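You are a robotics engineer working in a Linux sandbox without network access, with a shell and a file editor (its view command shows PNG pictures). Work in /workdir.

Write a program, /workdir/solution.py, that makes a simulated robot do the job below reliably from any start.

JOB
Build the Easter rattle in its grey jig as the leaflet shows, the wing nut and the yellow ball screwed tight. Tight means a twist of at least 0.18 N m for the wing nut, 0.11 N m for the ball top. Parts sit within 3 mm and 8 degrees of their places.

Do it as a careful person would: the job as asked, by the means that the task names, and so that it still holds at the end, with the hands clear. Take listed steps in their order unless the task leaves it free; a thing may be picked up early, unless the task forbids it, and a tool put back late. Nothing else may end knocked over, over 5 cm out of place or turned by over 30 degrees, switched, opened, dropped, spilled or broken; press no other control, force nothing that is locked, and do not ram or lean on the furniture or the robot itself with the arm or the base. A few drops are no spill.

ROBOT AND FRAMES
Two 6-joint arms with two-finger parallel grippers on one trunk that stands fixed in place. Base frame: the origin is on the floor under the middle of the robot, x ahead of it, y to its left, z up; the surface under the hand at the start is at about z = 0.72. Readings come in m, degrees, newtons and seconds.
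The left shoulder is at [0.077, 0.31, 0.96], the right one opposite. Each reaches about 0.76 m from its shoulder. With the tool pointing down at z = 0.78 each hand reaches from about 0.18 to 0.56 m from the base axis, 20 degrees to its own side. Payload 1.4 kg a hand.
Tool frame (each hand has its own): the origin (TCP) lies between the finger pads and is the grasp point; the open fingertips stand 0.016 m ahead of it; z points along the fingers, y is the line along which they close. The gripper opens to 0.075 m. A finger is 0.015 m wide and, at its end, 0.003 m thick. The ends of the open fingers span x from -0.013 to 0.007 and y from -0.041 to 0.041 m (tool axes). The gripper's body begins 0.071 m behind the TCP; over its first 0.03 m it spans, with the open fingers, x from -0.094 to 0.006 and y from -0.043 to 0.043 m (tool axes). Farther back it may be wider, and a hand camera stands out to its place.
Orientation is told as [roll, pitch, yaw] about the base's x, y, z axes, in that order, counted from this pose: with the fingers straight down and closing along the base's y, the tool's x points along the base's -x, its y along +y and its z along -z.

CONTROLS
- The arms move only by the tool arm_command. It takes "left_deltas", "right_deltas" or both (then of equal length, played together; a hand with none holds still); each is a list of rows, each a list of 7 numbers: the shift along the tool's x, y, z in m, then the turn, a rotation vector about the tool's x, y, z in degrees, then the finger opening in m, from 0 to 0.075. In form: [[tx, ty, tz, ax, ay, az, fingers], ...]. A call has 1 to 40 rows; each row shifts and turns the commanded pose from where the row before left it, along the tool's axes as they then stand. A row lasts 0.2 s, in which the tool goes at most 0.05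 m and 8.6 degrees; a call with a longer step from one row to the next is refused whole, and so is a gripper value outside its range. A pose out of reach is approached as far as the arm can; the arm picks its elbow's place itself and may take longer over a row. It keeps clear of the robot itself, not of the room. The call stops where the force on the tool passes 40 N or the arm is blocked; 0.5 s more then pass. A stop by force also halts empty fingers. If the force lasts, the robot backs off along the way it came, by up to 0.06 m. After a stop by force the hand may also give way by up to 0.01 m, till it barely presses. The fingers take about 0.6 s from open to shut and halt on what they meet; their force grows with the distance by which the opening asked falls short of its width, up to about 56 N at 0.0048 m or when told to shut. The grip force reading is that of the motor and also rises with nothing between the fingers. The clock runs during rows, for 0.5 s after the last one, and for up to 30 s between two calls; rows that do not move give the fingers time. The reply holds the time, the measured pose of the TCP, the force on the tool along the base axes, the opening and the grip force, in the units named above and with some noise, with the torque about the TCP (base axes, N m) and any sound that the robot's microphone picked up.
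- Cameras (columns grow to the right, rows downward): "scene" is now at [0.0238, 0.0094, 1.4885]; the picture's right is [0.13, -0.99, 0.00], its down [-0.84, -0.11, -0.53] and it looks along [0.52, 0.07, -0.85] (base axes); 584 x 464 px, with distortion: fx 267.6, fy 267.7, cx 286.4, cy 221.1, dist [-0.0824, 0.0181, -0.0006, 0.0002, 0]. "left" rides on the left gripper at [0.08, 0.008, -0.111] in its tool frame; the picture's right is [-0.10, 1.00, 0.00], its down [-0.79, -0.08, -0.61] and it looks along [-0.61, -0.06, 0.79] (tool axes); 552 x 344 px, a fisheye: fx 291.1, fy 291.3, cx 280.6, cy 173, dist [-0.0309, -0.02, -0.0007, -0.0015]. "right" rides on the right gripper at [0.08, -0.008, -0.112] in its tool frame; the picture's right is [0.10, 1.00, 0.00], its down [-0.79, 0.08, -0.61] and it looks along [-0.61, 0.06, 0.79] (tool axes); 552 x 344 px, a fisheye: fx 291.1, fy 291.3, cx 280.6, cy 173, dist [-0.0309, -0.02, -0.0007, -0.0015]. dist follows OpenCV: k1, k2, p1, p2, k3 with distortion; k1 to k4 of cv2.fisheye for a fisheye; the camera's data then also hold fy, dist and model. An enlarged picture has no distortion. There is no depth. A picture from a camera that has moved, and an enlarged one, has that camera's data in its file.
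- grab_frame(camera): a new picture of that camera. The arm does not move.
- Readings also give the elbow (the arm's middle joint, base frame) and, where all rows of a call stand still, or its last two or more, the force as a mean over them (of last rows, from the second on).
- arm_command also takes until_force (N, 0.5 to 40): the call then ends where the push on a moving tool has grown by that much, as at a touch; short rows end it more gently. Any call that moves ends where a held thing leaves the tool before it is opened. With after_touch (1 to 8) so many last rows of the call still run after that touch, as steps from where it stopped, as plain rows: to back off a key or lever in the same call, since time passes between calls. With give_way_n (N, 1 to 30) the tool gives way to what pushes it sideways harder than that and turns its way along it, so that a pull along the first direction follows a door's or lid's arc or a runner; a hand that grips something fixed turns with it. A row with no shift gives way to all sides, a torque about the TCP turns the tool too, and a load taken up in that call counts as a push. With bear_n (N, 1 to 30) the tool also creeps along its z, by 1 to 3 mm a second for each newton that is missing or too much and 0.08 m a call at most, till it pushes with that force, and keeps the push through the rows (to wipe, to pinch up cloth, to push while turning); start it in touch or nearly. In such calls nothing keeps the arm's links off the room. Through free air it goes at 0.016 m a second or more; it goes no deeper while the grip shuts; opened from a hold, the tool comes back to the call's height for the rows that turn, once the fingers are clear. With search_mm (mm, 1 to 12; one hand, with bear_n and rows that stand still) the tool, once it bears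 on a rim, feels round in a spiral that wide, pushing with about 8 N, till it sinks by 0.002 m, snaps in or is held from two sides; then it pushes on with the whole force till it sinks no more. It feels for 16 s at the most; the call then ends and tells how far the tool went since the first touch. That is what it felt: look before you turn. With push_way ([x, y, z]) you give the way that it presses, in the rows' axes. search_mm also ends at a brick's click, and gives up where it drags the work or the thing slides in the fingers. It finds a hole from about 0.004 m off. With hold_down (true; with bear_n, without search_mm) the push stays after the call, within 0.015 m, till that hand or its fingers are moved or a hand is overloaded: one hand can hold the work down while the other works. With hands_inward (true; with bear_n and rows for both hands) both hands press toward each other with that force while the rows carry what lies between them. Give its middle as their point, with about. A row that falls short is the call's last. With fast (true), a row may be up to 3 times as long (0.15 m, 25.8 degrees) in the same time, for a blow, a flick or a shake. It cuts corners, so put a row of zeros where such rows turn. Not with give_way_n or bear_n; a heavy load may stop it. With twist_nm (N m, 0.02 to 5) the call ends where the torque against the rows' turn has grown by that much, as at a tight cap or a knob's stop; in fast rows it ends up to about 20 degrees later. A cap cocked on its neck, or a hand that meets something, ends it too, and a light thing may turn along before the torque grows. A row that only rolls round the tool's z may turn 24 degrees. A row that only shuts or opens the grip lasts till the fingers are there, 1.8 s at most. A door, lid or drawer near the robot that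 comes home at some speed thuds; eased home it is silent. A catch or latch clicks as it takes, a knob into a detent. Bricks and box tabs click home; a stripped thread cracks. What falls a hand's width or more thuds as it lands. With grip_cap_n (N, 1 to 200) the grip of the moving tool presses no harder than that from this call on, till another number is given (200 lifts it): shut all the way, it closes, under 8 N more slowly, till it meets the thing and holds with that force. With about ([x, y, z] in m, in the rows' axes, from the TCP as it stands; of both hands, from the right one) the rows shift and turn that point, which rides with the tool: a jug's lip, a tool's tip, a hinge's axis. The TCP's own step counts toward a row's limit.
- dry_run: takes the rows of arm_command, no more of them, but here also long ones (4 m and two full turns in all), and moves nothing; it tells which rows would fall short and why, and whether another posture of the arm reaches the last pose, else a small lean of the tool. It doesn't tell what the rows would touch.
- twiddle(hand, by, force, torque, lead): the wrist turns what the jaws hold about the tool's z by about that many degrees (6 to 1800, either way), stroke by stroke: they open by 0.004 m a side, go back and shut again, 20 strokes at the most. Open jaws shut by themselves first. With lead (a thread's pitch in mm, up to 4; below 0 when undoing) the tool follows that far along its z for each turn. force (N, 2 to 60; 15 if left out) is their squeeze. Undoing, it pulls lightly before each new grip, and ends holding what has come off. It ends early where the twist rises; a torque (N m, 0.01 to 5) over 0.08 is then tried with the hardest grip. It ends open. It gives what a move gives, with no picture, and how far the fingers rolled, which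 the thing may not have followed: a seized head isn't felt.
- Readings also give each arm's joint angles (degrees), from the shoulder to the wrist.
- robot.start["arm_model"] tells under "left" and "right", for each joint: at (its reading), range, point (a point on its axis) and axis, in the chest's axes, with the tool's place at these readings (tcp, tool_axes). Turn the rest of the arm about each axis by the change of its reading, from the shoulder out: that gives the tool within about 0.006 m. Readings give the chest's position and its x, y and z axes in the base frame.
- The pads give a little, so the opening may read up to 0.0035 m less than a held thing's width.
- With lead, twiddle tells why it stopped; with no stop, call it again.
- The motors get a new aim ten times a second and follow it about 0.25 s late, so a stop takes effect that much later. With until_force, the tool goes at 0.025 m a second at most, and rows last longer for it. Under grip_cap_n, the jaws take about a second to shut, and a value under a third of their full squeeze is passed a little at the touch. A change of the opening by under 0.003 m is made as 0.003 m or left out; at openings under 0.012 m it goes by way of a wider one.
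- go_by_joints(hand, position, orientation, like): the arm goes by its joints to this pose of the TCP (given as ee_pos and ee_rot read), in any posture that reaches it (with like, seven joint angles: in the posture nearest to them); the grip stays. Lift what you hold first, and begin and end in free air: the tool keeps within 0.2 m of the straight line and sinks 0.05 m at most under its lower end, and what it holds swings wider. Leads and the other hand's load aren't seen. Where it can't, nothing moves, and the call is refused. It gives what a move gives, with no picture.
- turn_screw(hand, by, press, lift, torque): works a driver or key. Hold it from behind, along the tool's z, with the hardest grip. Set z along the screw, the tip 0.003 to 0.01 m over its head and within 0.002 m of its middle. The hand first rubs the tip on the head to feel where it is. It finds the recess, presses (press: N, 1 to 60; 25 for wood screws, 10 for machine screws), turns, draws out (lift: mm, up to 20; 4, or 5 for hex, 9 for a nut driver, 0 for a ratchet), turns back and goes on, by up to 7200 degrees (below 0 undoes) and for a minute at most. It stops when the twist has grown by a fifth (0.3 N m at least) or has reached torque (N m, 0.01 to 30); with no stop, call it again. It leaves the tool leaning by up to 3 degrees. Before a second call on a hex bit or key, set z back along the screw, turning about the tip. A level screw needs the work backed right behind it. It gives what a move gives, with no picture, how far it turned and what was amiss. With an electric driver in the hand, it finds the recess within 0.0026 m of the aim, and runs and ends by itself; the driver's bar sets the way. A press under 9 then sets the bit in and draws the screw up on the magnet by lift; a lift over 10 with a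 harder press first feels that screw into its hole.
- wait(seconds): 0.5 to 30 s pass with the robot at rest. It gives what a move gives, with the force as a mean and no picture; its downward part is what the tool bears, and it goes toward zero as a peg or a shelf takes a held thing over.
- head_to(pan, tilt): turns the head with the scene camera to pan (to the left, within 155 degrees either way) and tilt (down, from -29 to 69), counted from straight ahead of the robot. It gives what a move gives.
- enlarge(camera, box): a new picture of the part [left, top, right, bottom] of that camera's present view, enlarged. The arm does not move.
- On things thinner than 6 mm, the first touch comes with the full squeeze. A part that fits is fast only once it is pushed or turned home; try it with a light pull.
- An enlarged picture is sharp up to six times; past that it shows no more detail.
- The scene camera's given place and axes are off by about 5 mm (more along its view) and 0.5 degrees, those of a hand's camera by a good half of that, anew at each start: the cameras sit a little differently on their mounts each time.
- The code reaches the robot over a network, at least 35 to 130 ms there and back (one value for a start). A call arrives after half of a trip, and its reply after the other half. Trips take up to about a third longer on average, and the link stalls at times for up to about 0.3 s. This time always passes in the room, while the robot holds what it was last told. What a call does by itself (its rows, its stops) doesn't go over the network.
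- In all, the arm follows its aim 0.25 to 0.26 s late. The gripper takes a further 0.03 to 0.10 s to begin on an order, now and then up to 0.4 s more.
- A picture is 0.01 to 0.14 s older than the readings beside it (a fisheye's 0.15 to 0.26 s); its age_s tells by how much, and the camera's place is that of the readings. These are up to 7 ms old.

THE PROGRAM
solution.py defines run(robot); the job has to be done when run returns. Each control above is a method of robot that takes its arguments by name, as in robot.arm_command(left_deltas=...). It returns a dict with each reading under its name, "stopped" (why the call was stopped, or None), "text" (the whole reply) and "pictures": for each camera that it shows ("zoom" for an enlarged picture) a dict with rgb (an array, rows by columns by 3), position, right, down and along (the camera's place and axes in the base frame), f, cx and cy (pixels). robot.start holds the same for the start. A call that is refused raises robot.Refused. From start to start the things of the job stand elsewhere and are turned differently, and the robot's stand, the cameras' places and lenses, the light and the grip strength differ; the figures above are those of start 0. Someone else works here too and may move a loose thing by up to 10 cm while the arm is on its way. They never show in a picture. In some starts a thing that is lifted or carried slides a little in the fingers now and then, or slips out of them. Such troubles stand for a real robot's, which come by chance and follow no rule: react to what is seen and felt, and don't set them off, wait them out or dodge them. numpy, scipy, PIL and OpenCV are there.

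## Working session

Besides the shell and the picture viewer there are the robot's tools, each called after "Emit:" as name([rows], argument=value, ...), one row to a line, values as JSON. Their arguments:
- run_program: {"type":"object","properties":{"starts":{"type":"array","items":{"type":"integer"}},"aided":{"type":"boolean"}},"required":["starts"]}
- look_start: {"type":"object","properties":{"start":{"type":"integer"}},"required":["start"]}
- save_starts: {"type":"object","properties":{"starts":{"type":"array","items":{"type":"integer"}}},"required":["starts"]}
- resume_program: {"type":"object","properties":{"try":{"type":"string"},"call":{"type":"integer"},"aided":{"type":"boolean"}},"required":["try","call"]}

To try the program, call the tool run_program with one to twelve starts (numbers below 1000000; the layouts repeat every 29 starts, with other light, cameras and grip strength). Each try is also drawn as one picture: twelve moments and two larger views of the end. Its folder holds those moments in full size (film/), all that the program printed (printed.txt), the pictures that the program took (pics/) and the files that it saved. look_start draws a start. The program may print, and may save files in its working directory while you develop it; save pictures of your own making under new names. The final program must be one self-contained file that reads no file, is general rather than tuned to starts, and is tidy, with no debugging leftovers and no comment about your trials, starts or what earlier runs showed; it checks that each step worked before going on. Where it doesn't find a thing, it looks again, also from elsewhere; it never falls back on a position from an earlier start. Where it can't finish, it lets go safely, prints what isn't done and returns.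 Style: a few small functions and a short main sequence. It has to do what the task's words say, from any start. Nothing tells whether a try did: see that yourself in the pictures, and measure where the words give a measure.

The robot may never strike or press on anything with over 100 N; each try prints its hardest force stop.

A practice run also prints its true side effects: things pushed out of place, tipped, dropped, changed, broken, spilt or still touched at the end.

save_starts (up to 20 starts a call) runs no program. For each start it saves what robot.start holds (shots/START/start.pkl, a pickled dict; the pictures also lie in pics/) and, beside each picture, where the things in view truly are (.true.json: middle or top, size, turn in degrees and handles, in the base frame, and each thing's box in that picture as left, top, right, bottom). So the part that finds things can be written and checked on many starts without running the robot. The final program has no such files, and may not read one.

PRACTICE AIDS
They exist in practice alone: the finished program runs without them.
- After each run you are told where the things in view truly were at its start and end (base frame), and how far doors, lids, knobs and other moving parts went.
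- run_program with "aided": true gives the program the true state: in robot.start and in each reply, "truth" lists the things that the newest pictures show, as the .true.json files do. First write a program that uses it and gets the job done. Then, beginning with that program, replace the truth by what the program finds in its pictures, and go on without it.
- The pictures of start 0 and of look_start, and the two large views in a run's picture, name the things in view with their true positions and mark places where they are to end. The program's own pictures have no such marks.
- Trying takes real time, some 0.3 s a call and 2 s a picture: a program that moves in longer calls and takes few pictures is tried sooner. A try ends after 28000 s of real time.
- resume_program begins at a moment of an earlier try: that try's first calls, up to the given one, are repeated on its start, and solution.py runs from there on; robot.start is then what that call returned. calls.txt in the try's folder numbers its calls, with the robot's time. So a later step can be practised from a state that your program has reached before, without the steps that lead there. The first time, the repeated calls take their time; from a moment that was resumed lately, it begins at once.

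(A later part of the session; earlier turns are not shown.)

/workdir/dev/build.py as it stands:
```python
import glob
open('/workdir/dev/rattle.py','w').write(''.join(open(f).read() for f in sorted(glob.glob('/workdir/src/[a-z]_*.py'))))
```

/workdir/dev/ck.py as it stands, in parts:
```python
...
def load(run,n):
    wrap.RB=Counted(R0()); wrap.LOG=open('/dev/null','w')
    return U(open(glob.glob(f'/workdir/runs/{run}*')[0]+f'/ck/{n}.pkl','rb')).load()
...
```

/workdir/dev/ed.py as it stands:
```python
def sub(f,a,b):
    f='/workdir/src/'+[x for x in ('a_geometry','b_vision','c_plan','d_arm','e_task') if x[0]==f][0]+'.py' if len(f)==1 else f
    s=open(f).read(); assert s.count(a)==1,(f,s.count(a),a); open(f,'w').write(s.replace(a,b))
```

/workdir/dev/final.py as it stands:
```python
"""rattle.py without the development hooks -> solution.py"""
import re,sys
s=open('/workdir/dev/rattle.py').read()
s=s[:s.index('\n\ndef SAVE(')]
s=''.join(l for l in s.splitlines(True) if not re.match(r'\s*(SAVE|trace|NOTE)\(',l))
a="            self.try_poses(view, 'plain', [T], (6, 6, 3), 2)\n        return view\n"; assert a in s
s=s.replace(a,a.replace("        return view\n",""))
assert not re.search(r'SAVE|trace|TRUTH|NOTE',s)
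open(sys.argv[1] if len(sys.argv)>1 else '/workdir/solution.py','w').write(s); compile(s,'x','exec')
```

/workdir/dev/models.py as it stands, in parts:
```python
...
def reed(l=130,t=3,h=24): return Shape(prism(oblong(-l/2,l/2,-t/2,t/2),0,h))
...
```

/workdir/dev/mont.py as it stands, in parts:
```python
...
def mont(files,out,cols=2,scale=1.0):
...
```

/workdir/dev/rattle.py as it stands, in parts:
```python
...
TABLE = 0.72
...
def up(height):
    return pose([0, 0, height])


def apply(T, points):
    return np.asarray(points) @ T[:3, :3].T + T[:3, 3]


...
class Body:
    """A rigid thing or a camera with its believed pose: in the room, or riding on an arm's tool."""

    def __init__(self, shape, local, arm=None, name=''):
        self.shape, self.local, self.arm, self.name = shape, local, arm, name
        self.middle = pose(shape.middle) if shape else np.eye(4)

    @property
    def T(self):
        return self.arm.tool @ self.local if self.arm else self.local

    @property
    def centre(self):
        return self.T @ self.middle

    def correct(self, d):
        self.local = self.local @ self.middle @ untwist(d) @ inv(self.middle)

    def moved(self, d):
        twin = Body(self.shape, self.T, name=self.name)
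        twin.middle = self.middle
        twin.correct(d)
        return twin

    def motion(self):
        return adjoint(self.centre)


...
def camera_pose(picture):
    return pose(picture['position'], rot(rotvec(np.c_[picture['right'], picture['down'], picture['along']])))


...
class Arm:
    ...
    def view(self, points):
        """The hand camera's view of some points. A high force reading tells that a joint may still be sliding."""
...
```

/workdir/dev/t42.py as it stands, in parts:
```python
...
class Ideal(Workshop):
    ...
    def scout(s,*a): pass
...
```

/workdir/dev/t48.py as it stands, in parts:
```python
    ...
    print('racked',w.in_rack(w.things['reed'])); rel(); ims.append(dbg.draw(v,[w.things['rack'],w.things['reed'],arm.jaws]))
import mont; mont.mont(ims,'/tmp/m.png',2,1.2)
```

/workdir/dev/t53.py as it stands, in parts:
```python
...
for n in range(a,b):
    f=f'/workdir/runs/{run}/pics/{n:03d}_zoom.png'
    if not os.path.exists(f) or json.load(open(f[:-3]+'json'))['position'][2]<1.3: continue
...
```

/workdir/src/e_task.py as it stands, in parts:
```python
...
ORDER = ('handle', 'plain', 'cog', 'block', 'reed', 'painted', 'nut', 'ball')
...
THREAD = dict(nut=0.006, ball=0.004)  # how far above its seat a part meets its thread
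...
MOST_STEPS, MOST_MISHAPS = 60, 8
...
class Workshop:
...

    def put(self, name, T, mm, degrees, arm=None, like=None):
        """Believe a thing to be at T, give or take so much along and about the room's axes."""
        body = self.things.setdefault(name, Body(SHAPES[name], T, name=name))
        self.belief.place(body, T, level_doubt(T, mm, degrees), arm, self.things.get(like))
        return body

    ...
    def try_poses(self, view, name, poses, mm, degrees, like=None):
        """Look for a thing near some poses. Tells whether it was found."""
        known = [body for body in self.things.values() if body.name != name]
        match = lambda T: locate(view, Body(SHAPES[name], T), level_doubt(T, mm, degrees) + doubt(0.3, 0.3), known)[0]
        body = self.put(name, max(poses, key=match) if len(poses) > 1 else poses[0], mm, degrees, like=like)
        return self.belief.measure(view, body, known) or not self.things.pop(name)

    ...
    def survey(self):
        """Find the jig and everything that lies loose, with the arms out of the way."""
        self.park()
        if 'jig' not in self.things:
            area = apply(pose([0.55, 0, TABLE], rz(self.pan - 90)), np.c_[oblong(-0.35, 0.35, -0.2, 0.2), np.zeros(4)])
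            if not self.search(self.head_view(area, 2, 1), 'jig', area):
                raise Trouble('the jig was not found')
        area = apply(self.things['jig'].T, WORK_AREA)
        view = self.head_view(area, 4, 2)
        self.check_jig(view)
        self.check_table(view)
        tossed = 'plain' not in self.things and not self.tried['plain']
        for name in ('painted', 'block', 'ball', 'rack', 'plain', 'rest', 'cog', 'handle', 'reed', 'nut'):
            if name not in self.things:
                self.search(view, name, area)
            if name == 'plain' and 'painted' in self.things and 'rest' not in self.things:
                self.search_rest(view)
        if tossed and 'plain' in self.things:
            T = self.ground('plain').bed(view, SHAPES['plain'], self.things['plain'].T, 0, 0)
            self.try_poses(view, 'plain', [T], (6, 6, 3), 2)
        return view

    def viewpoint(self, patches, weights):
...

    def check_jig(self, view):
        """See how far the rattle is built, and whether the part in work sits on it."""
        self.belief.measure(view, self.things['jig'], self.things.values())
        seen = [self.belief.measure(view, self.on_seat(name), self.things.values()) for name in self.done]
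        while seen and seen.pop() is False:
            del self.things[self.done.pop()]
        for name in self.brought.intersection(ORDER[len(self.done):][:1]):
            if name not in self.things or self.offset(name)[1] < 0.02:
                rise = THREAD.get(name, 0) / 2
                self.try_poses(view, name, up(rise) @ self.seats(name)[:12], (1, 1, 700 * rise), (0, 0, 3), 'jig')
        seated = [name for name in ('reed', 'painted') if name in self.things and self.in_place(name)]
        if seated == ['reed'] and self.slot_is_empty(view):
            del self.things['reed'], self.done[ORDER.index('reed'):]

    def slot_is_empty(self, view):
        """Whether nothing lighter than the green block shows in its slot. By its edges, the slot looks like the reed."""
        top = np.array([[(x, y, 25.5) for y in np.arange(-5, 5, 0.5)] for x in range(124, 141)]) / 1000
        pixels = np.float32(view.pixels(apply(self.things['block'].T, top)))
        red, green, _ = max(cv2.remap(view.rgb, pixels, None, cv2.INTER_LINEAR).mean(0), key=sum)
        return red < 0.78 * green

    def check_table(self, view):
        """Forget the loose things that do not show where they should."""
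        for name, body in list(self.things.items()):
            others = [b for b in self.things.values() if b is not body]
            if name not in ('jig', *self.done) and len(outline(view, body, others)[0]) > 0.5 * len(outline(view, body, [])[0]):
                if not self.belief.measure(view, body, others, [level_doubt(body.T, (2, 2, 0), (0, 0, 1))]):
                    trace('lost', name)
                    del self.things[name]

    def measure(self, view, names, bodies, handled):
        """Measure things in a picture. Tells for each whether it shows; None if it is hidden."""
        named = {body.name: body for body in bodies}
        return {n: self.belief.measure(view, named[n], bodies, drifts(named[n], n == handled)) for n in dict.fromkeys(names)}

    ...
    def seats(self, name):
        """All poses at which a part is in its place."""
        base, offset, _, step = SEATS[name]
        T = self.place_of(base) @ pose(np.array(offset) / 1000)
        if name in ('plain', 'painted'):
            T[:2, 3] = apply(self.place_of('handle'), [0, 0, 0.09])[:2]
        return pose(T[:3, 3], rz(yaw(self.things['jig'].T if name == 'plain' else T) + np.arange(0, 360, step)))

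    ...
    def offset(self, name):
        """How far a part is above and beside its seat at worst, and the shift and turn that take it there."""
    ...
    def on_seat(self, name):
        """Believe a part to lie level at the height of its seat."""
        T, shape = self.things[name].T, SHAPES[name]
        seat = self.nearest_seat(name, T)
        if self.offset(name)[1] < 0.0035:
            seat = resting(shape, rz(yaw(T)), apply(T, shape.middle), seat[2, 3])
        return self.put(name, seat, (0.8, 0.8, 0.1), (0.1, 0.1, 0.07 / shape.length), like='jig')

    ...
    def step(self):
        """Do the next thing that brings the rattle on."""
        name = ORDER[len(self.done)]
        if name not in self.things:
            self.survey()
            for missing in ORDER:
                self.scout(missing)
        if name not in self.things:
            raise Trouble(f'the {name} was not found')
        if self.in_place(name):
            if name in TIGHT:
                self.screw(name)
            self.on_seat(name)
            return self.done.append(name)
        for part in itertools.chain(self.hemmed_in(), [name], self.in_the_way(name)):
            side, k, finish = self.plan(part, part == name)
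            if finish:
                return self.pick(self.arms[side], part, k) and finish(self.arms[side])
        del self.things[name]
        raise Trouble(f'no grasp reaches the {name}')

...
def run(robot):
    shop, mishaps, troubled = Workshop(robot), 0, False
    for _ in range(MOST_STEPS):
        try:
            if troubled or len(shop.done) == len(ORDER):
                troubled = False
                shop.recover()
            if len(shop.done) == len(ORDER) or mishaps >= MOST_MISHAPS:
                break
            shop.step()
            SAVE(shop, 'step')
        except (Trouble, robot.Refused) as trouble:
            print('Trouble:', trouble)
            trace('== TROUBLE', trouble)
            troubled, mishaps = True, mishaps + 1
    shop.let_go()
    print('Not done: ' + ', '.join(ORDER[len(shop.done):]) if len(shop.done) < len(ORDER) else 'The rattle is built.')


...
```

```bash
cd /workdir/dev; export PYTHONPATH=.:$PYTHONPATH OMP_NUM_THREADS=1 OPENBLAS_NUM_THREADS=1; python - <<'E'
from ed import sub
s=open('/workdir/src/e_task.py').read()
a=s.index("    def check_jig(self, view):"); b=s.index("    def check_table(self, view):")
sub('e',s[a:b],'''    def check_jig(self, view):
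        """See whether the part in work sits on the rattle. Gives the parts built in before that do not show."""
        self.belief.measure(view, self.things['jig'], self.things.values())
        absent = [name for name in self.done if self.belief.measure(view, self.on_seat(name), self.things.values()) is False]
        if 'block' in self.done and self.slot_is_empty(view):
            absent.append('reed')
        name = self.due
        if name in self.brought and (name not in self.things or self.offset(name)[1] < 0.02):
            self.things.pop(name, None)
            if name not in absent:
                rise = THREAD.get(name, 0) / 2
                self.try_poses(view, name, up(rise) @ self.seats(name)[:12], (1, 1, 700 * rise), (0, 0, 3), 'jig')
        return absent

    def slot_is_empty(self, view):
        """Whether nothing lighter than the green block shows in its slot. By its edges, the slot looks like the reed."""
        top = np.array([[(x, y, 25.5) for y in np.arange(-5, 5, 0.5)] for x in range(124, 141)]) / 1000
        pixels = np.float32(view.pixels(apply(self.things['block'].T, top)))
        red, green, _ = max(cv2.remap(view.rgb, pixels, None, cv2.INTER_LINEAR).mean(0), key=sum)
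        return red < 0.82 * green

    def take_back(self, absent):
        """Count the last parts as not done if they do not show, unless the part in work may lie over them."""
        part = self.things.get(self.due)
        if not self.due or part and part.centre[2, 3] < TABLE + 0.07:
            while self.done and self.done[-1] in absent:
                del self.things[self.done.pop()]

''')
sub('e',"""        self.check_jig(view)
        self.check_table(view)""","""        absent = self.check_jig(view)
        self.check_table(view)""")
sub('e',"""            self.try_poses(view, 'plain', [T], (6, 6, 3), 2)
        return view""","""            self.try_poses(view, 'plain', [T], (6, 6, 3), 2)
        self.take_back(absent)
        return view""")
sub('e',"""    def put(self, name, T, mm, degrees, arm=None, like=None):""","""    @property
    def due(self):
        \"\"\"The part in work; None when all are done.\"\"\"
        return next(iter(ORDER[len(self.done):]), None)

    def put(self, name, T, mm, degrees, arm=None, like=None):""")
sub('e',"""        name = ORDER[len(self.done)]
        if name not in self.things:
            self.survey()""","""        name = self.due
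        if name not in self.things:
            self.survey()""")
sub('e',"if troubled or len(shop.done) == len(ORDER):","if troubled or not shop.due:")
sub('e',"if len(shop.done) == len(ORDER) or mishaps >= MOST_MISHAPS:","if not shop.due or mishaps >= MOST_MISHAPS:")
sub('e',"if len(shop.done) < len(ORDER) else 'The rattle is built.')","if shop.due else 'The rattle is built.')")
f=open('final.py').read().replace("""a="            self.try_poses(view, 'plain', [T], (6, 6, 3), 2)\\n        return view\\n\"""","""a="        self.take_back(absent)\\n        return view\\n\""""); open('final.py','w').write(f)
E
python build.py; for a in "749 435 4" "924 542 4" "840 811 6" "840 811 5" "749 435 5" "924 1521 7"; do set -- $a; echo "== $a"; python t49.py 052_start$1 $2 $3 /tmp/a.png | tail -1; done; sed -n '/    def step/,/    def recover/p' ../src/e_task.py
```

```text
== 749 435 4
['handle', 'plain', 'cog', 'block'] False
== 924 542 4
['handle', 'plain', 'cog', 'block'] False
== 840 811 6
['handle', 'plain', 'cog', 'block', 'reed', 'painted'] False
== 840 811 5
['handle', 'plain', 'cog', 'block', 'reed'] True
== 749 435 5
['handle', 'plain', 'cog', 'block'] False
== 924 1521 7
['handle', 'plain', 'cog', 'block', 'reed', 'painted', 'nut'] True
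    def step(self):
        """Do the next thing that brings the rattle on."""
        name = self.due
        if name not in self.things:
            self.survey()
            for missing in ORDER:
                self.scout(missing)
        if name not in self.things:
            raise Trouble(f'the {name} was not found')
        if self.in_place(name):
            if name in TIGHT:
                self.screw(name)
            self.on_seat(name)
            return self.done.append(name)
        for part in itertools.chain(self.hemmed_in(), [name], self.in_the_way(name)):
            side, k, finish = self.plan(part, part == name)
            if finish:
                return self.pick(self.arms[side], part, k) and finish(self.arms[side])
        del self.things[name]
        raise Trouble(f'no grasp reaches the {name}')

    def recover(self):
```

```bash
cd /workdir/dev; export PYTHONPATH=.:$PYTHONPATH OMP_NUM_THREADS=1 OPENBLAS_NUM_THREADS=1; python - <<'E'
from ed import sub
sub('e',"""        absent = [name for name in self.done if self.belief.measure(view, self.on_seat(name), self.things.values()) is False]
        if 'block' in self.done and self.slot_is_empty(view):
            absent.append('reed')
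""","""        seen = {name: self.belief.measure(view, self.on_seat(name), self.things.values()) for name in self.done}
        if 'block' in seen:
            seen['reed'] = seen['block'] and not self.slot_is_empty(view)
        absent = [name for name in seen if seen[name] is False]
""")
sub('e',"""        name = self.due
        if name not in self.things:
            self.survey()
            for missing in ORDER:
                self.scout(missing)
        if name not in self.things:""","""        if self.due not in self.things:
            self.survey()
            for missing in ORDER:
                self.scout(missing)
        name = self.due
        if name not in self.things:""")
E
python build.py; for a in "749 435 4" "924 542 4" "840 811 6" "840 811 5" "749 435 5" "924 1521 7" "840 364 3"; do set -- $a; echo "== $a"; python t49.py 052_start$1 $2 $3 /tmp/a.png | tail -1; done; python t42.py 25 | tail -1; python final.py; cp ../solution.py final_v053.py; rm -rf ../src_v053; cp -r ../src ../src_v053; tail -22 ../solution.py
```

```text
== 749 435 4
['handle', 'plain', 'cog', 'block'] False
== 924 542 4
['handle', 'plain', 'cog', 'block'] False
== 840 811 6
['handle', 'plain', 'cog', 'block', 'reed', 'painted'] False
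== 840 811 5
['handle', 'plain', 'cog', 'block', 'reed'] True
== 749 435 5
['handle', 'plain', 'cog', 'block'] False
== 924 1521 7
['handle', 'plain', 'cog', 'block', 'reed', 'painted', 'nut'] True
== 840 364 3
['handle', 'plain', 'cog'] False
25 ok 13s plain:l>table block:r>table painted:l>table nut:l>table
        """Open the hands and take them clear of the work."""
        for arm in self.arms.values():
            with contextlib.suppress(Trouble, self.robot.Refused):
                arm.set_jaws(max(arm.opening, arm.width + 0.012 * (arm.opening == 0)))
                arm.park(self.pan, self.ground())


def run(robot):
    shop, mishaps, troubled = Workshop(robot), 0, False
    for _ in range(MOST_STEPS):
        try:
            if troubled or not shop.due:
                troubled = False
                shop.recover()
            if not shop.due or mishaps >= MOST_MISHAPS:
                break
            shop.step()
        except (Trouble, robot.Refused) as trouble:
            print('Trouble:', trouble)
            troubled, mishaps = True, mishaps + 1
    shop.let_go()
    print('Not done: ' + ', '.join(ORDER[len(shop.done):]) if shop.due else 'The rattle is built.')
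```

Emit:
run_program(starts=[1010,1040,1072,1093,1104,1138,1170,1202,1235,1269,1280,1317])

```text
start 1010: the program ran to its end; ended at 1463 s after 1372 calls; force stops 0; side effects: none; picture: runs/054_start1010/film.png
truly, at the start (base frame, m): rattle handle middle [0.552, -0.168, 0.789], turned -76.0 degrees; plain cheek middle [0.504, 0.548, 0.758], turned 97.0 degrees; cog wheel middle [0.559, 0.258, 0.732], turned 61.0 degrees; slotted end block middle [0.413, 0.092, 0.733], turned -23.0 degrees; wooden reed middle [0.584, -0.257, 0.753], turned -76.0 degrees; painted cheek middle [0.417, 0.457, 0.738], turned -84.0 degrees; wing nut middle [0.327, 0.116, 0.727], turned 40.0 degrees; ball top middle [0.423, 0.005, 0.734], turned 48.0 degrees; cheek rest middle [0.461, 0.461, 0.727], turned -84.0 degrees; rattle parts block middle [0.547, -0.231, 0.735], turned -76.0 degrees
truly, at the end (base frame, m): rattle handle middle [0.515, 0.17, 0.791], turned -92.0 degrees; plain cheek middle [0.515, 0.092, 0.827], turned -90.0 degrees; cog wheel middle [0.515, 0.17, 0.82], turned 87.0 degrees; slotted end block middle [0.515, 0.022, 0.821], turned -90.0 degrees; wooden reed middle [0.515, 0.089, 0.82], turned 90.0 degrees; painted cheek middle [0.515, 0.092, 0.837], turned -90.0 degrees; wing nut middle [0.515, 0.006, 0.85], turned 34.0 degrees; ball top middle [0.515, 0.17, 0.857], turned 92.0 degrees; rooster body middle [0.437, -0.495, 0.746], turned -90.0 degrees; axle block middle [0.44, -0.64, 0.741], turned -90.0 degrees; cheek rest middle [0.461, 0.461, 0.727], turned -84.0 degrees; cart wheel middle [0.56, -0.485, 0.769], turned -90.0 degrees; cart wheel middle [0.56, -0.42, 0.769], turned -90.0 degrees; linchpin middle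 [0.56, -0.545, 0.746], turned -90.0 degrees; linchpin middle [0.56, -0.595, 0.746], turned -90.0 degrees; wheel parts block middle [0.56, -0.535, 0.731], turned -90.0 degrees
The nut is tight at 0.28 N m.
The ball is tight at 0.27 N m.
The rattle is built.

start 1040: the program ran to its end; ended at 2113 s after 1750 calls; force stops 0; side effects: none; picture: runs/054_start1040/film.png
truly, at the start (base frame, m): rattle handle middle [0.471, -0.002, 0.789], turned -78.0 degrees; plain cheek middle [0.548, 0.393, 0.753], turned -147.0 degrees; cog wheel middle [0.398, 0.308, 0.732], turned -104.0 degrees; slotted end block middle [0.658, -0.05, 0.733], turned 100.0 degrees; wooden reed middle [0.5, -0.093, 0.753], turned -78.0 degrees; painted cheek middle [0.438, 0.506, 0.738], turned -104.0 degrees; wing nut middle [0.495, 0.261, 0.727], turned 180.0 degrees; ball top middle [0.596, -0.036, 0.734], turned -129.0 degrees; rooster body middle [0.487, -0.445, 0.746], turned -90.0 degrees; axle block middle [0.49, -0.59, 0.741], turned -90.0 degrees; cart wheel middle [0.61, -0.435, 0.769], turned -90.0 degrees; cart wheel middle [0.61, -0.37, 0.769], turned -90.0 degrees; cheek rest middle [0.482, 0.495, 0.727], turned -104.0 degrees; linchpin middle [0.61, -0.495, 0.746], turned -90.0 degrees; wheel parts block middle [0.61, -0.485, 0.731], turned -90.0 degrees; linchpin middle [0.61, -0.545, 0.746], turned -90.0 degrees
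truly, at the end (base frame, m): rattle handle middle [0.565, 0.22, 0.791], turned -92.0 degrees; plain cheek middle [0.565, 0.142, 0.827], turned -90.0 degrees; cog wheel middle [0.565, 0.22, 0.82], turned -3.0 degrees; slotted end block middle [0.565, 0.072, 0.821], turned -90.0 degrees; wooden reed middle [0.566, 0.139, 0.82], turned -90.0 degrees; painted cheek middle [0.565, 0.142, 0.837], turned -90.0 degrees; wing nut middle [0.566, 0.056, 0.85], turned 20.0 degrees; ball top middle [0.565, 0.22, 0.857], turned 177.0 degrees; rooster body middle [0.487, -0.445, 0.746], turned -90.0 degrees; axle block middle [0.49, -0.59, 0.741], turned -90.0 degrees; cheek rest middle [0.483, 0.494, 0.727], turned -104.0 degrees; cart wheel middle [0.61, -0.435, 0.769], turned -90.0 degrees; linchpin middle [0.61, -0.495, 0.746], turned -90.0 degrees; linchpin middle [0.61, -0.545, 0.746], turned -90.0 degrees; cart wheel middle [0.61, -0.37, 0.769], turned -90.0 degrees; drawbar grip middle [0.61, -0.595, 0.755], turned -90.0 degrees
Trouble: the painted does not go into its place
Trouble: the painted does not go into its place
The nut is tight at 0.26 N m.
The ball is tight at 0.22 N m.
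The rattle is built.

start 1072: the program ran to its end; ended at 1620 s after 1292 calls; force stops 0; side effects: rattle nut on the floor; picture: runs/054_start1072/film.png
truly, at the start (base frame, m): rattle handle middle [0.547, -0.093, 0.789], turned -93.0 degrees; plain cheek middle [0.548, 0.483, 0.76], turned 100.0 degrees; cog wheel middle [0.343, 0.277, 0.732], turned 30.0 degrees; slotted end block middle [0.604, 0.245, 0.733], turned 96.0 degrees; wooden reed middle [0.552, -0.188, 0.753], turned -93.0 degrees; painted cheek middle [0.433, 0.408, 0.738], turned -88.0 degrees; wing nut middle [0.425, 0.224, 0.727], turned 33.0 degrees; ball top middle [0.36, -0.041, 0.734], turned 7.0 degrees; cheek rest middle [0.478, 0.409, 0.727], turned -88.0 degrees; rattle parts block middle [0.524, -0.151, 0.735], turned -93.0 degrees
truly, at the end (base frame, m): rattle handle middle [0.514, 0.219, 0.791], turned -90.0 degrees; plain cheek middle [0.437, 0.196, 0.803], turned -163.0 degrees; cog wheel middle [0.512, 0.218, 0.839], turned -2.0 degrees; slotted end block middle [0.378, 0.178, 0.768], turned -163.0 degrees; wooden reed middle [0.324, -0.028, 0.721], turned -86.0 degrees; painted cheek middle [0.611, 0.109, 0.724], turned -101.0 degrees; wing nut middle [-1.526, 0.596, 0.009], turned 159.0 degrees; ball top middle [0.36, -0.041, 0.734], turned 7.0 degrees; rooster body middle [0.437, -0.445, 0.746], turned -90.0 degrees; axle block middle [0.44, -0.59, 0.741], turned -90.0 degrees; cart wheel middle [0.56, -0.435, 0.769], turned -90.0 degrees; linchpin middle [0.56, -0.495, 0.746], turned -90.0 degrees; cheek rest middle [0.478, 0.409, 0.727], turned -88.0 degrees; linchpin middle [0.56, -0.545, 0.746], turned -90.0 degrees; cart wheel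 middle [0.56, -0.37, 0.769], turned -90.0 degrees; drawbar grip middle [0.56, -0.595, 0.755], turned -90.0 degrees
Trouble: the block does not show in the hand
Trouble: the painted does not go into its place
Trouble: the nut does not go into its place
Trouble: the left arm was stopped: stopped in row 4 (left hand): the held thing left the tool; the commanded pose is now the measured one
Trouble: the nut has not come down on its spot
Trouble: the nut has not come down on its spot
Trouble: the nut has not come down on its spot
Trouble: the nut has not come down on its spot
Trouble: the nut has not come down on its spot
Trouble: the left arm was stopped: stopped in row 9 (left hand): the held thing left the tool; the commanded pose is now the measured one
Not done: nut, ball

start 1093: the program ran to its end; ended at 1510 s after 1364 calls; force stops 0; side effects: none; picture: runs/054_start1093/film.png
truly, at the start (base frame, m): rattle handle middle [0.463, 0.029, 0.789], turned -99.0 degrees; plain cheek middle [0.532, 0.569, 0.747], turned -41.0 degrees; cog wheel middle [0.443, 0.157, 0.732], turned 107.0 degrees; slotted end block middle [0.677, 0.284, 0.733], turned 15.0 degrees; wooden reed middle [0.458, -0.066, 0.753], turned -99.0 degrees; painted cheek middle [0.417, 0.461, 0.738], turned -76.0 degrees; wing nut middle [0.468, 0.29, 0.727], turned -81.0 degrees; ball top middle [0.607, -0.141, 0.734], turned 161.0 degrees; rooster body middle [0.487, -0.395, 0.746], turned -90.0 degrees; axle block middle [0.49, -0.54, 0.741], turned -90.0 degrees; cart wheel middle [0.61, -0.385, 0.769], turned -90.0 degrees; linchpin middle [0.61, -0.445, 0.746], turned -90.0 degrees; cart wheel middle [0.61, -0.32, 0.769], turned -90.0 degrees; linchpin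 middle [0.61, -0.495, 0.746], turned -90.0 degrees; wheel parts block middle [0.61, -0.435, 0.731], turned -90.0 degrees; drawbar grip middle [0.61, -0.545, 0.755], turned -90.0 degrees
truly, at the end (base frame, m): rattle handle middle [0.565, 0.27, 0.791], turned -2.0 degrees; plain cheek middle [0.565, 0.192, 0.827], turned -90.0 degrees; cog wheel middle [0.565, 0.27, 0.82], turned 177.0 degrees; slotted end block middle [0.565, 0.122, 0.821], turned -90.0 degrees; wooden reed middle [0.565, 0.189, 0.82], turned -91.0 degrees; painted cheek middle [0.565, 0.192, 0.837], turned -90.0 degrees; wing nut middle [0.565, 0.106, 0.85], turned -149.0 degrees; ball top middle [0.565, 0.27, 0.857], turned 157.0 degrees; rooster body middle [0.487, -0.395, 0.746], turned -90.0 degrees; axle block middle [0.49, -0.54, 0.741], turned -90.0 degrees; cheek rest middle [0.458, 0.47, 0.727], turned -76.0 degrees; cart wheel middle [0.61, -0.385, 0.769], turned -90.0 degrees; linchpin middle [0.61, -0.445, 0.746], turned -90.0 degrees; linchpin middle [0.61, -0.495, 0.746], turned -90.0 degrees; drawbar grip middle [0.61, -0.545, 0.755], turned -90.0 degrees; wheel parts block middle [0.61, -0.435, 0.731], turned -90.0 degrees
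Trouble: the left arm was stopped: stopped in row 8 (left hand): the held thing left the tool; the commanded pose is now the measured one
The nut is tight at 0.26 N m.
The ball is tight at 0.23 N m.
The rattle is built.

start 1104: the program ran to its end; ended at 1519 s after 1452 calls; force stops 0; side effects: none; picture: runs/054_start1104/film.png
truly, at the start (base frame, m): rattle handle middle [0.379, -0.185, 0.789], turned -84.0 degrees; plain cheek middle [0.576, 0.224, 0.756], turned -47.0 degrees; cog wheel middle [0.335, 0.093, 0.732], turned 11.0 degrees; slotted end block middle [0.348, -0.05, 0.733], turned 142.0 degrees; wooden reed middle [0.4, -0.278, 0.753], turned -84.0 degrees; painted cheek middle [0.428, 0.202, 0.738], turned -83.0 degrees; wing nut middle [0.333, 0.219, 0.727], turned -117.0 degrees; ball top middle [0.617, -0.058, 0.734], turned 3.0 degrees; cheek rest middle [0.473, 0.208, 0.727], turned -83.0 degrees; rattle parts block middle [0.366, -0.247, 0.735], turned -84.0 degrees
truly, at the end (base frame, m): rattle handle middle [0.515, 0.07, 0.791], turned -92.0 degrees; plain cheek middle [0.515, -0.008, 0.827], turned -90.0 degrees; cog wheel middle [0.515, 0.07, 0.82], turned -3.0 degrees; slotted end block middle [0.515, -0.079, 0.821], turned -90.0 degrees; wooden reed middle [0.516, -0.01, 0.82], turned 89.0 degrees; painted cheek middle [0.515, -0.008, 0.837], turned -90.0 degrees; wing nut middle [0.515, -0.094, 0.85], turned 10.0 degrees; ball top middle [0.515, 0.07, 0.857], turned -28.0 degrees; rooster body middle [0.437, -0.595, 0.746], turned -90.0 degrees; rattle parts block middle [0.366, -0.246, 0.735], turned -83.0 degrees; axle block middle [0.44, -0.74, 0.741], turned -90.0 degrees; cart wheel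 middle [0.56, -0.52, 0.769], turned -90.0 degrees; cart wheel middle [0.56, -0.585, 0.769], turned -90.0 degrees; linchpin middle [0.56, -0.645, 0.746], turned -90.0 degrees; wheel parts block middle [0.56, -0.635, 0.731], turned -90.0 degrees
The nut is tight at 0.25 N m.
The ball is tight at 0.23 N m.
The rattle is built.

start 1138: the program ran to its end; ended at 1627 s after 1449 calls; force stops 0; side effects: none; picture: runs/054_start1138/film.png
truly, at the start (base frame, m): rattle handle middle [0.405, -0.107, 0.789], turned -97.0 degrees; plain cheek middle [0.54, 0.39, 0.756], turned 27.0 degrees; cog wheel middle [0.379, -0.002, 0.732], turned 46.0 degrees; slotted end block middle [0.483, 0.271, 0.733], turned 2.0 degrees; wooden reed middle [0.402, -0.202, 0.753], turned -97.0 degrees; painted cheek middle [0.387, 0.42, 0.738], turned -99.0 degrees; wing nut middle [0.338, 0.211, 0.727], turned 41.0 degrees; ball top middle [0.586, -0.09, 0.734], turned 65.0 degrees; rattle parts block middle [0.377, -0.164, 0.735], turned -97.0 degrees; cheek rest middle [0.431, 0.413, 0.727], turned -99.0 degrees
truly, at the end (base frame, m): rattle handle middle [0.515, 0.12, 0.791], turned -92.0 degrees; plain cheek middle [0.515, 0.042, 0.827], turned -90.0 degrees; cog wheel middle [0.515, 0.12, 0.82], turned 87.0 degrees; slotted end block middle [0.515, -0.029, 0.821], turned -90.0 degrees; wooden reed middle [0.515, 0.038, 0.82], turned -90.0 degrees; painted cheek middle [0.515, 0.042, 0.837], turned -90.0 degrees; wing nut middle [0.515, -0.044, 0.85], turned 8.0 degrees; ball top middle [0.515, 0.12, 0.857], turned 16.0 degrees; rooster body middle [0.437, -0.545, 0.746], turned -90.0 degrees; cart wheel middle [0.56, -0.47, 0.769], turned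 -90.0 degrees; axle block middle [0.44, -0.69, 0.741], turned -90.0 degrees; cart wheel middle [0.56, -0.535, 0.769], turned -90.0 degrees; cheek rest middle [0.433, 0.412, 0.727], turned -99.0 degrees; linchpin middle [0.56, -0.595, 0.746], turned -90.0 degrees; rattle parts block middle [0.376, -0.163, 0.735], turned -97.0 degrees; wheel parts block middle [0.56, -0.585, 0.731], turned -90.0 degrees
The nut is tight at 0.25 N m.
The ball is tight at 0.22 N m.
The rattle is built.

start 1170: the program ran to its end; ended at 1552 s after 1431 calls; force stops 0; side effects: none; picture: runs/054_start1170/film.png
truly, at the start (base frame, m): rattle handle middle [0.547, -0.271, 0.789], turned -115.0 degrees; plain cheek middle [0.562, 0.418, 0.755], turned -106.0 degrees; cog wheel middle [0.418, 0.163, 0.732], turned -64.0 degrees; slotted end block middle [0.384, -0.093, 0.733], turned -10.0 degrees; wooden reed middle [0.515, -0.361, 0.753], turned -115.0 degrees; painted cheek middle [0.433, 0.351, 0.738], turned -81.0 degrees; wing nut middle [0.603, 0.117, 0.727], turned -127.0 degrees; ball top middle [0.421, -0.01, 0.734], turned -132.0 degrees; cheek rest middle [0.478, 0.358, 0.727], turned -81.0 degrees; rattle parts block middle [0.503, -0.316, 0.735], turned -115.0 degrees
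truly, at the end (base frame, m): rattle handle middle [0.515, 0.07, 0.791], turned -92.0 degrees; plain cheek middle [0.515, -0.008, 0.827], turned -90.0 degrees; cog wheel middle [0.515, 0.07, 0.82], turned -93.0 degrees; slotted end block middle [0.514, -0.079, 0.821], turned -90.0 degrees; wooden reed middle [0.516, -0.012, 0.82], turned -91.0 degrees; painted cheek middle [0.515, -0.008, 0.837], turned -90.0 degrees; wing nut middle [0.515, -0.094, 0.85], turned 68.0 degrees; ball top middle [0.515, 0.07, 0.857], turned -93.0 degrees; rooster body middle [0.437, -0.595, 0.746], turned -90.0 degrees; cart wheel middle [0.56, -0.52, 0.769], turned -90.0 degrees; axle block middle [0.44, -0.74, 0.741], turned -90.0 degrees; cart wheel middle [0.56, -0.585, 0.769], turned -90.0 degrees; cheek rest middle [0.478, 0.358, 0.727], turned -81.0 degrees; rattle parts block middle [0.502, -0.316, 0.735], turned -115.0 degrees; linchpin middle [0.56, -0.645, 0.746], turned -90.0 degrees; wheel parts block middle [0.56, -0.635, 0.731], turned -90.0 degrees
The nut is tight at 0.25 N m.
The ball is tight at 0.23 N m.
The rattle is built.

start 1202: the program ran to its end; ended at 1559 s after 1457 calls; force stops 0; side effects: none; picture: runs/054_start1202/film.png
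truly, at the start (base frame, m): rattle handle middle [0.295, -0.379, 0.789], turned -107.0 degrees; plain cheek middle [0.721, -0.124, 0.761], turned 14.0 degrees; cog wheel middle [0.493, -0.161, 0.732], turned -151.0 degrees; slotted end block middle [0.477, -0.433, 0.733], turned -122.0 degrees; wooden reed middle [0.278, -0.473, 0.753], turned -107.0 degrees; painted cheek middle [0.664, -0.012, 0.738], turned -129.0 degrees; wing nut middle [0.527, -0.35, 0.727], turned 104.0 degrees; ball top middle [0.362, -0.216, 0.734], turned 89.0 degrees; rattle parts block middle [0.259, -0.431, 0.735], turned -107.0 degrees; cart wheel middle [0.205, -0.658, 0.769], turned -135.0 degrees; rooster body middle [0.065, -0.623, 0.746], turned -135.0 degrees; cart wheel middle [0.159, -0.704, 0.769], turned -135.0 degrees; candelabrum leaflet middle [0.595, -0.581, 0.853], turned 45.0 degrees
truly, at the end (base frame, m): rattle handle middle [0.591, -0.208, 0.791], turned 43.0 degrees; plain cheek middle [0.535, -0.263, 0.827], turned -135.0 degrees; cog wheel middle [0.591, -0.208, 0.82], turned -138.0 degrees; slotted end block middle [0.486, -0.313, 0.821], turned -136.0 degrees; wooden reed middle [0.534, -0.265, 0.82], turned 45.0 degrees; painted cheek middle [0.535, -0.263, 0.837], turned -135.0 degrees; wing nut middle [0.474, -0.324, 0.85], turned -173.0 degrees; ball top middle [0.591, -0.208, 0.857], turned -13.0 degrees; rooster body middle [0.065, -0.623, 0.746], turned -135.0 degrees; cart wheel middle [0.205, -0.658, 0.769], turned -135.0 degrees; cart wheel middle [0.159, -0.704, 0.769], turned -135.0 degrees; rattle parts block middle [0.258, -0.431, 0.735], turned -107.0 degrees; wheel parts block middle [0.124, -0.739, 0.731], turned -135.0 degrees;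 axle block middle [-0.035, -0.728, 0.741], turned -135.0 degrees; drawbar grip middle [0.046, -0.817, 0.755], turned -135.0 degrees; rooster cart leaflet middle [0.247, -0.925, 0.853], turned -135.0 degrees
The nut is tight at 0.26 N m.
The ball is tight at 0.31 N m.
The rattle is built.

start 1235: the program ran to its end; ended at 1531 s after 1390 calls; force stops 0; side effects: none; picture: runs/054_start1235/film.png
truly, at the start (base frame, m): rattle handle middle [0.547, -0.22, 0.789], turned -86.0 degrees; plain cheek middle [0.49, 0.261, 0.761], turned -93.0 degrees; cog wheel middle [0.632, 0.146, 0.732], turned -141.0 degrees; slotted end block middle [0.379, 0.045, 0.733], turned -151.0 degrees; wooden reed middle [0.563, -0.315, 0.753], turned -86.0 degrees; painted cheek middle [0.411, 0.338, 0.738], turned -99.0 degrees; wing nut middle [0.353, 0.121, 0.727], turned -32.0 degrees; ball top middle [0.638, -0.085, 0.734], turned -120.0 degrees; cheek rest middle [0.455, 0.331, 0.727], turned -99.0 degrees; rattle parts block middle [0.531, -0.282, 0.735], turned -86.0 degrees
truly, at the end (base frame, m): rattle handle middle [0.515, 0.12, 0.791], turned -92.0 degrees; plain cheek middle [0.515, 0.042, 0.827], turned -90.0 degrees; cog wheel middle [0.515, 0.12, 0.82], turned -93.0 degrees; slotted end block middle [0.514, -0.029, 0.821], turned -90.0 degrees; wooden reed middle [0.514, 0.039, 0.82], turned 90.0 degrees; painted cheek middle [0.515, 0.042, 0.837], turned -90.0 degrees; wing nut middle [0.515, -0.044, 0.85], turned 55.0 degrees; ball top middle [0.515, 0.12, 0.857], turned -94.0 degrees; rooster body middle [0.437, -0.545, 0.746], turned -90.0 degrees; axle block middle [0.44, -0.69, 0.741], turned -90.0 degrees; cart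 wheel middle [0.56, -0.535, 0.769], turned -90.0 degrees; cart wheel middle [0.56, -0.47, 0.769], turned -90.0 degrees; cheek rest middle [0.458, 0.327, 0.727], turned -100.0 degrees; linchpin middle [0.56, -0.595, 0.746], turned -90.0 degrees; wheel parts block middle [0.56, -0.585, 0.731], turned -90.0 degrees; linchpin middle [0.56, -0.645, 0.746], turned -90.0 degrees
The nut is tight at 0.28 N m.
The ball is tight at 0.20 N m.
The rattle is built.

start 1269: the program ran to its end; ended at 1836 s after 1581 calls; force stops 0; side effects: none; picture: runs/054_start1269/film.png
truly, at the start (base frame, m): rattle handle middle [0.449, -0.179, 0.789], turned -87.0 degrees; plain cheek middle [0.623, 0.132, 0.755], turned -80.0 degrees; cog wheel middle [0.448, 0.35, 0.732], turned -153.0 degrees; slotted end block middle [0.58, -0.377, 0.733], turned 105.0 degrees; wooden reed middle [0.465, -0.273, 0.753], turned -87.0 degrees; painted cheek middle [0.554, 0.305, 0.738], turned -107.0 degrees; wing nut middle [0.508, -0.065, 0.727], turned -152.0 degrees; ball top middle [0.558, -0.177, 0.734], turned -33.0 degrees; rattle parts block middle [0.433, -0.24, 0.735], turned -87.0 degrees; cheek rest middle [0.597, 0.292, 0.727], turned -107.0 degrees
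truly, at the end (base frame, m): rattle handle middle [0.565, 0.07, 0.791], turned -2.0 degrees; plain cheek middle [0.565, -0.008, 0.827], turned -90.0 degrees; cog wheel middle [0.565, 0.07, 0.82], turned 177.0 degrees; slotted end block middle [0.565, -0.079, 0.821], turned -90.0 degrees; wooden reed middle [0.565, -0.012, 0.82], turned -90.0 degrees; painted cheek middle [0.565, -0.008, 0.837], turned -90.0 degrees; wing nut middle [0.565, -0.094, 0.85], turned -129.0 degrees; ball top middle [0.565, 0.07, 0.857], turned -81.0 degrees; rooster body middle [0.487, -0.595, 0.746], turned -90.0 degrees; rattle parts block middle [0.433, -0.239, 0.735], turned -87.0 degrees; axle block middle [0.49, -0.74, 0.741], turned -90.0 degrees; cart wheel middle [0.61, -0.52, 0.769], turned -90.0 degrees; cart wheel middle [0.61, -0.585, 0.769], turned -90.0 degrees
The nut is tight at 0.26 N m.
The ball is tight at 0.27 N m.
The rattle is built.

start 1280: the program ran to its end; ended at 1682 s after 1456 calls; force stops 0; side effects: none; picture: runs/054_start1280/film.png
truly, at the start (base frame, m): rattle handle middle [0.465, -0.165, 0.789], turned -92.0 degrees; plain cheek middle [0.525, 0.354, 0.761], turned 78.0 degrees; cog wheel middle [0.622, 0.232, 0.732], turned 86.0 degrees; slotted end block middle [0.61, 0.161, 0.733], turned 23.0 degrees; wooden reed middle [0.471, -0.26, 0.753], turned -92.0 degrees; painted cheek middle [0.455, 0.416, 0.738], turned -111.0 degrees; wing nut middle [0.381, 0.171, 0.727], turned -48.0 degrees; ball top middle [0.381, 0.066, 0.734], turned -148.0 degrees; rattle parts block middle [0.443, -0.224, 0.735], turned -92.0 degrees; cheek rest middle [0.497, 0.4, 0.727], turned -111.0 degrees
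truly, at the end (base frame, m): rattle handle middle [0.515, 0.12, 0.791], turned -92.0 degrees; plain cheek middle [0.515, 0.042, 0.827], turned -90.0 degrees; cog wheel middle [0.515, 0.12, 0.82], turned -3.0 degrees; slotted end block middle [0.515, -0.028, 0.821], turned -91.0 degrees; wooden reed middle [0.516, 0.039, 0.82], turned -91.0 degrees; painted cheek middle [0.515, 0.042, 0.837], turned -90.0 degrees; wing nut middle [0.515, -0.044, 0.85], turned 26.0 degrees; ball top middle [0.515, 0.12, 0.857], turned 142.0 degrees; rooster body middle [0.437, -0.545, 0.746], turned -90.0 degrees; axle block middle [0.44, -0.69, 0.741], turned -90.0 degrees; cart wheel middle [0.56, -0.47, 0.769], turned -90.0 degrees; cart wheel middle [0.56, -0.535, 0.769], turned -90.0 degrees; cheek rest middle [0.497, 0.4, 0.727], turned -111.0 degrees; linchpin middle [0.56, -0.595, 0.746], turned -90.0 degrees; rattle parts block middle [0.442, -0.224, 0.735], turned -92.0 degrees; wheel parts block middle [0.56, -0.585, 0.731], turned -90.0 degrees
Trouble: the left arm was stopped: stopped in row 5 (left hand): the held thing left the tool; the commanded pose is now the measured one
Trouble: the right arm was stopped: stopped in row 5 (right hand): the held thing left the tool; the commanded pose is now the measured one
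Trouble: the left arm was stopped: stopped in row 10 (left hand): the held thing left the tool; the commanded pose is now the measured one
The nut is tight at 0.25 N m.
The ball is tight at 0.28 N m.
The rattle is built.

start 1317: the program ran to its end; ended at 1640 s after 1429 calls; force stops 0; side effects: none; picture: runs/054_start1317/film.png
truly, at the start (base frame, m): rattle handle middle [0.415, -0.135, 0.789], turned -58.0 degrees; plain cheek middle [0.592, 0.109, 0.752], turned -117.0 degrees; cog wheel middle [0.429, 0.034, 0.732], turned 23.0 degrees; slotted end block middle [0.325, 0.305, 0.733], turned 25.0 degrees; wooden reed middle [0.474, -0.21, 0.753], turned -58.0 degrees; painted cheek middle [0.48, 0.403, 0.738], turned -119.0 degrees; wing nut middle [0.374, 0.158, 0.727], turned 138.0 degrees; ball top middle [0.61, -0.133, 0.734], turned -85.0 degrees; rattle parts block middle [0.43, -0.197, 0.735], turned -58.0 degrees; cheek rest middle [0.519, 0.382, 0.727], turned -119.0 degrees
truly, at the end (base frame, m): rattle handle middle [0.515, 0.12, 0.791], turned -92.0 degrees; plain cheek middle [0.515, 0.041, 0.827], turned -90.0 degrees; cog wheel middle [0.515, 0.12, 0.821], turned 87.0 degrees; slotted end block middle [0.515, -0.029, 0.821], turned -90.0 degrees; wooden reed middle [0.514, 0.038, 0.82], turned 91.0 degrees; painted cheek middle [0.515, 0.042, 0.837], turned -90.0 degrees; wing nut middle [0.515, -0.045, 0.85], turned -9.0 degrees; ball top middle [0.515, 0.12, 0.857], turned -96.0 degrees; rooster body middle [0.437, -0.545, 0.746], turned -90.0 degrees; axle block middle [0.44, -0.69, 0.741], turned -90.0 degrees; cart wheel middle [0.56, -0.47, 0.769], turned -90.0 degrees; cart wheel middle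 [0.56, -0.535, 0.769], turned -90.0 degrees; linchpin middle [0.56, -0.595, 0.746], turned -90.0 degrees; cheek rest middle [0.519, 0.382, 0.727], turned -119.0 degrees; wheel parts block middle [0.56, -0.585, 0.731], turned -90.0 degrees; linchpin middle [0.56, -0.645, 0.746], turned -90.0 degrees
The nut is tight at 0.27 N m.
The ball is tight at 0.26 N m.
The rattle is built.
```

View /workdir/runs/054_start1072/film.png

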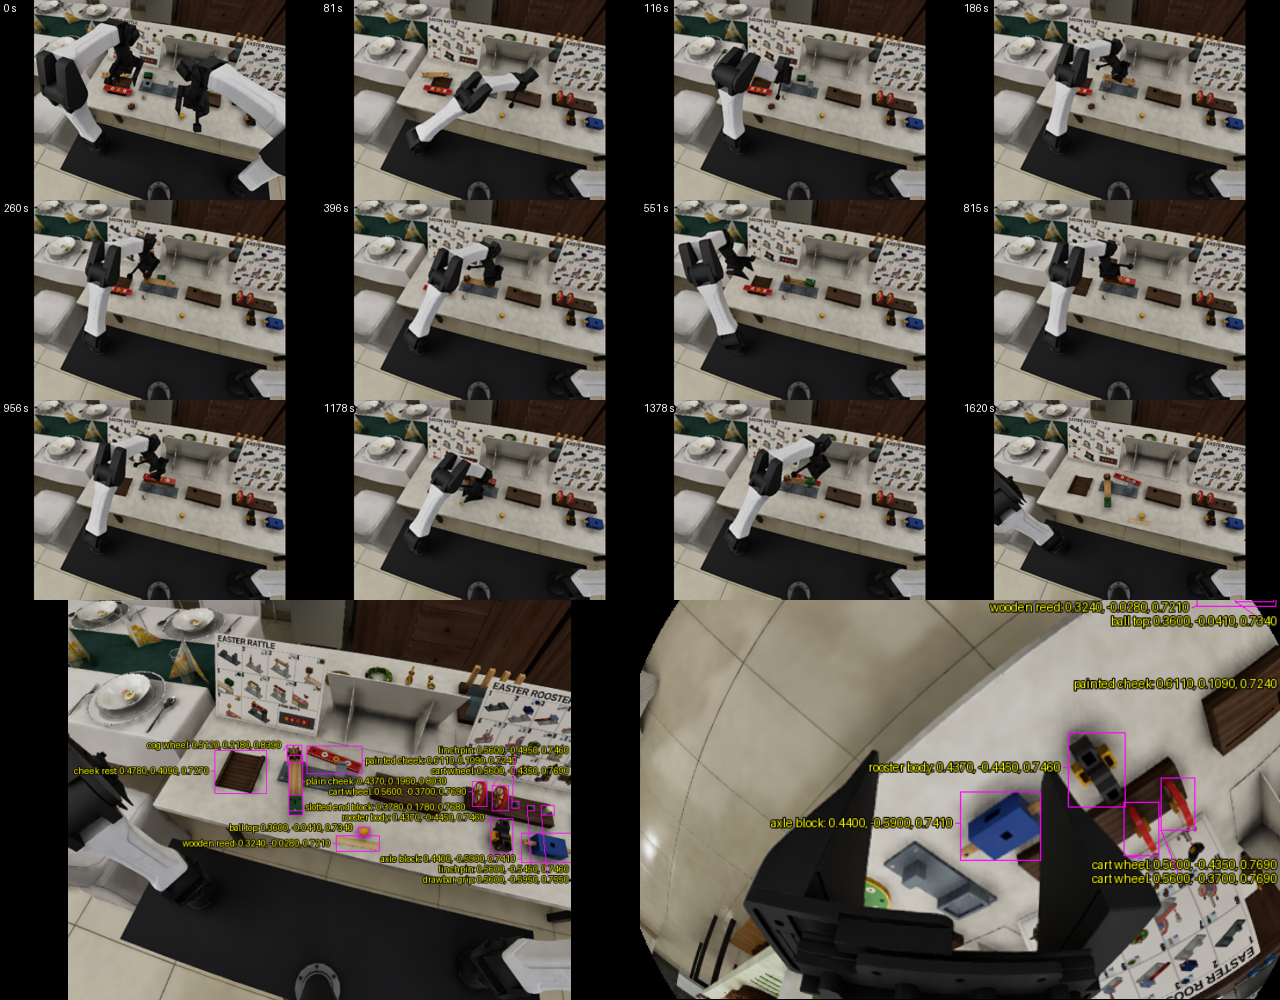

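```bash
cd /workdir/runs; rm -rf 052_start*/pics; for s in 1010 1104 1138 1170 1202 1235 1317; do rm -rf 054_start$s/pics; done; du -sh /workdir; for s in 1072 1040; do ls 054_start$s/pics | grep zoom.png | sort -n | awk -F_ '{printf "%s ",$1+0}' | python -c "
import sys
a=list(map(int,sys.stdin.read().split())); print([a[i] for i in range(len(a)-7) if a[i+7]-a[i]==7 and (i==0 or a[i]-a[i-1]>1)], a[-1])"; done
```

```text
1.7G	/workdir
[9, 374, 829, 1345] 1352
[9, 782, 900, 1805] 1812
```

```bash
cd /workdir/dev; export PYTHONPATH=.:$PYTHONPATH; cat > sheet.py <<'E'
"""sheet.py run from to [cols scale every]: labelled contact sheet"""
import sys,os,json,cv2,mont,numpy as np
run,a,b=sys.argv[1],int(sys.argv[2]),int(sys.argv[3]); cols=int(sys.argv[4]) if len(sys.argv)>4 else 7; size=1400//cols; which=sys.argv[5] if len(sys.argv)>5 else 'all'; every=int(sys.argv[6]) if len(sys.argv)>6 else 1
ims=[]
for n in range(a,b):
    f=f'/workdir/runs/{run}/pics/{n:03d}_zoom.png'
    if not os.path.exists(f): continue
    p=json.load(open(f[:-3]+'json')); head=p['position'][2]>1.3
    if which=='head' and not head or which=='hand' and head: continue
    im=cv2.imread(f); k=size/max(im.shape[:2]); im=cv2.resize(im,None,fx=k,fy=k,interpolation=cv2.INTER_AREA); cv2.putText(im,str(n),(2,14),0,.5,(255,0,255),2); ims.append(im)
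print(len(ims)); mont.mont(ims[::every],'/tmp/m.png',cols,1)
E
python sheet.py 054_start1072 930 1345 10
```

```text
128
```

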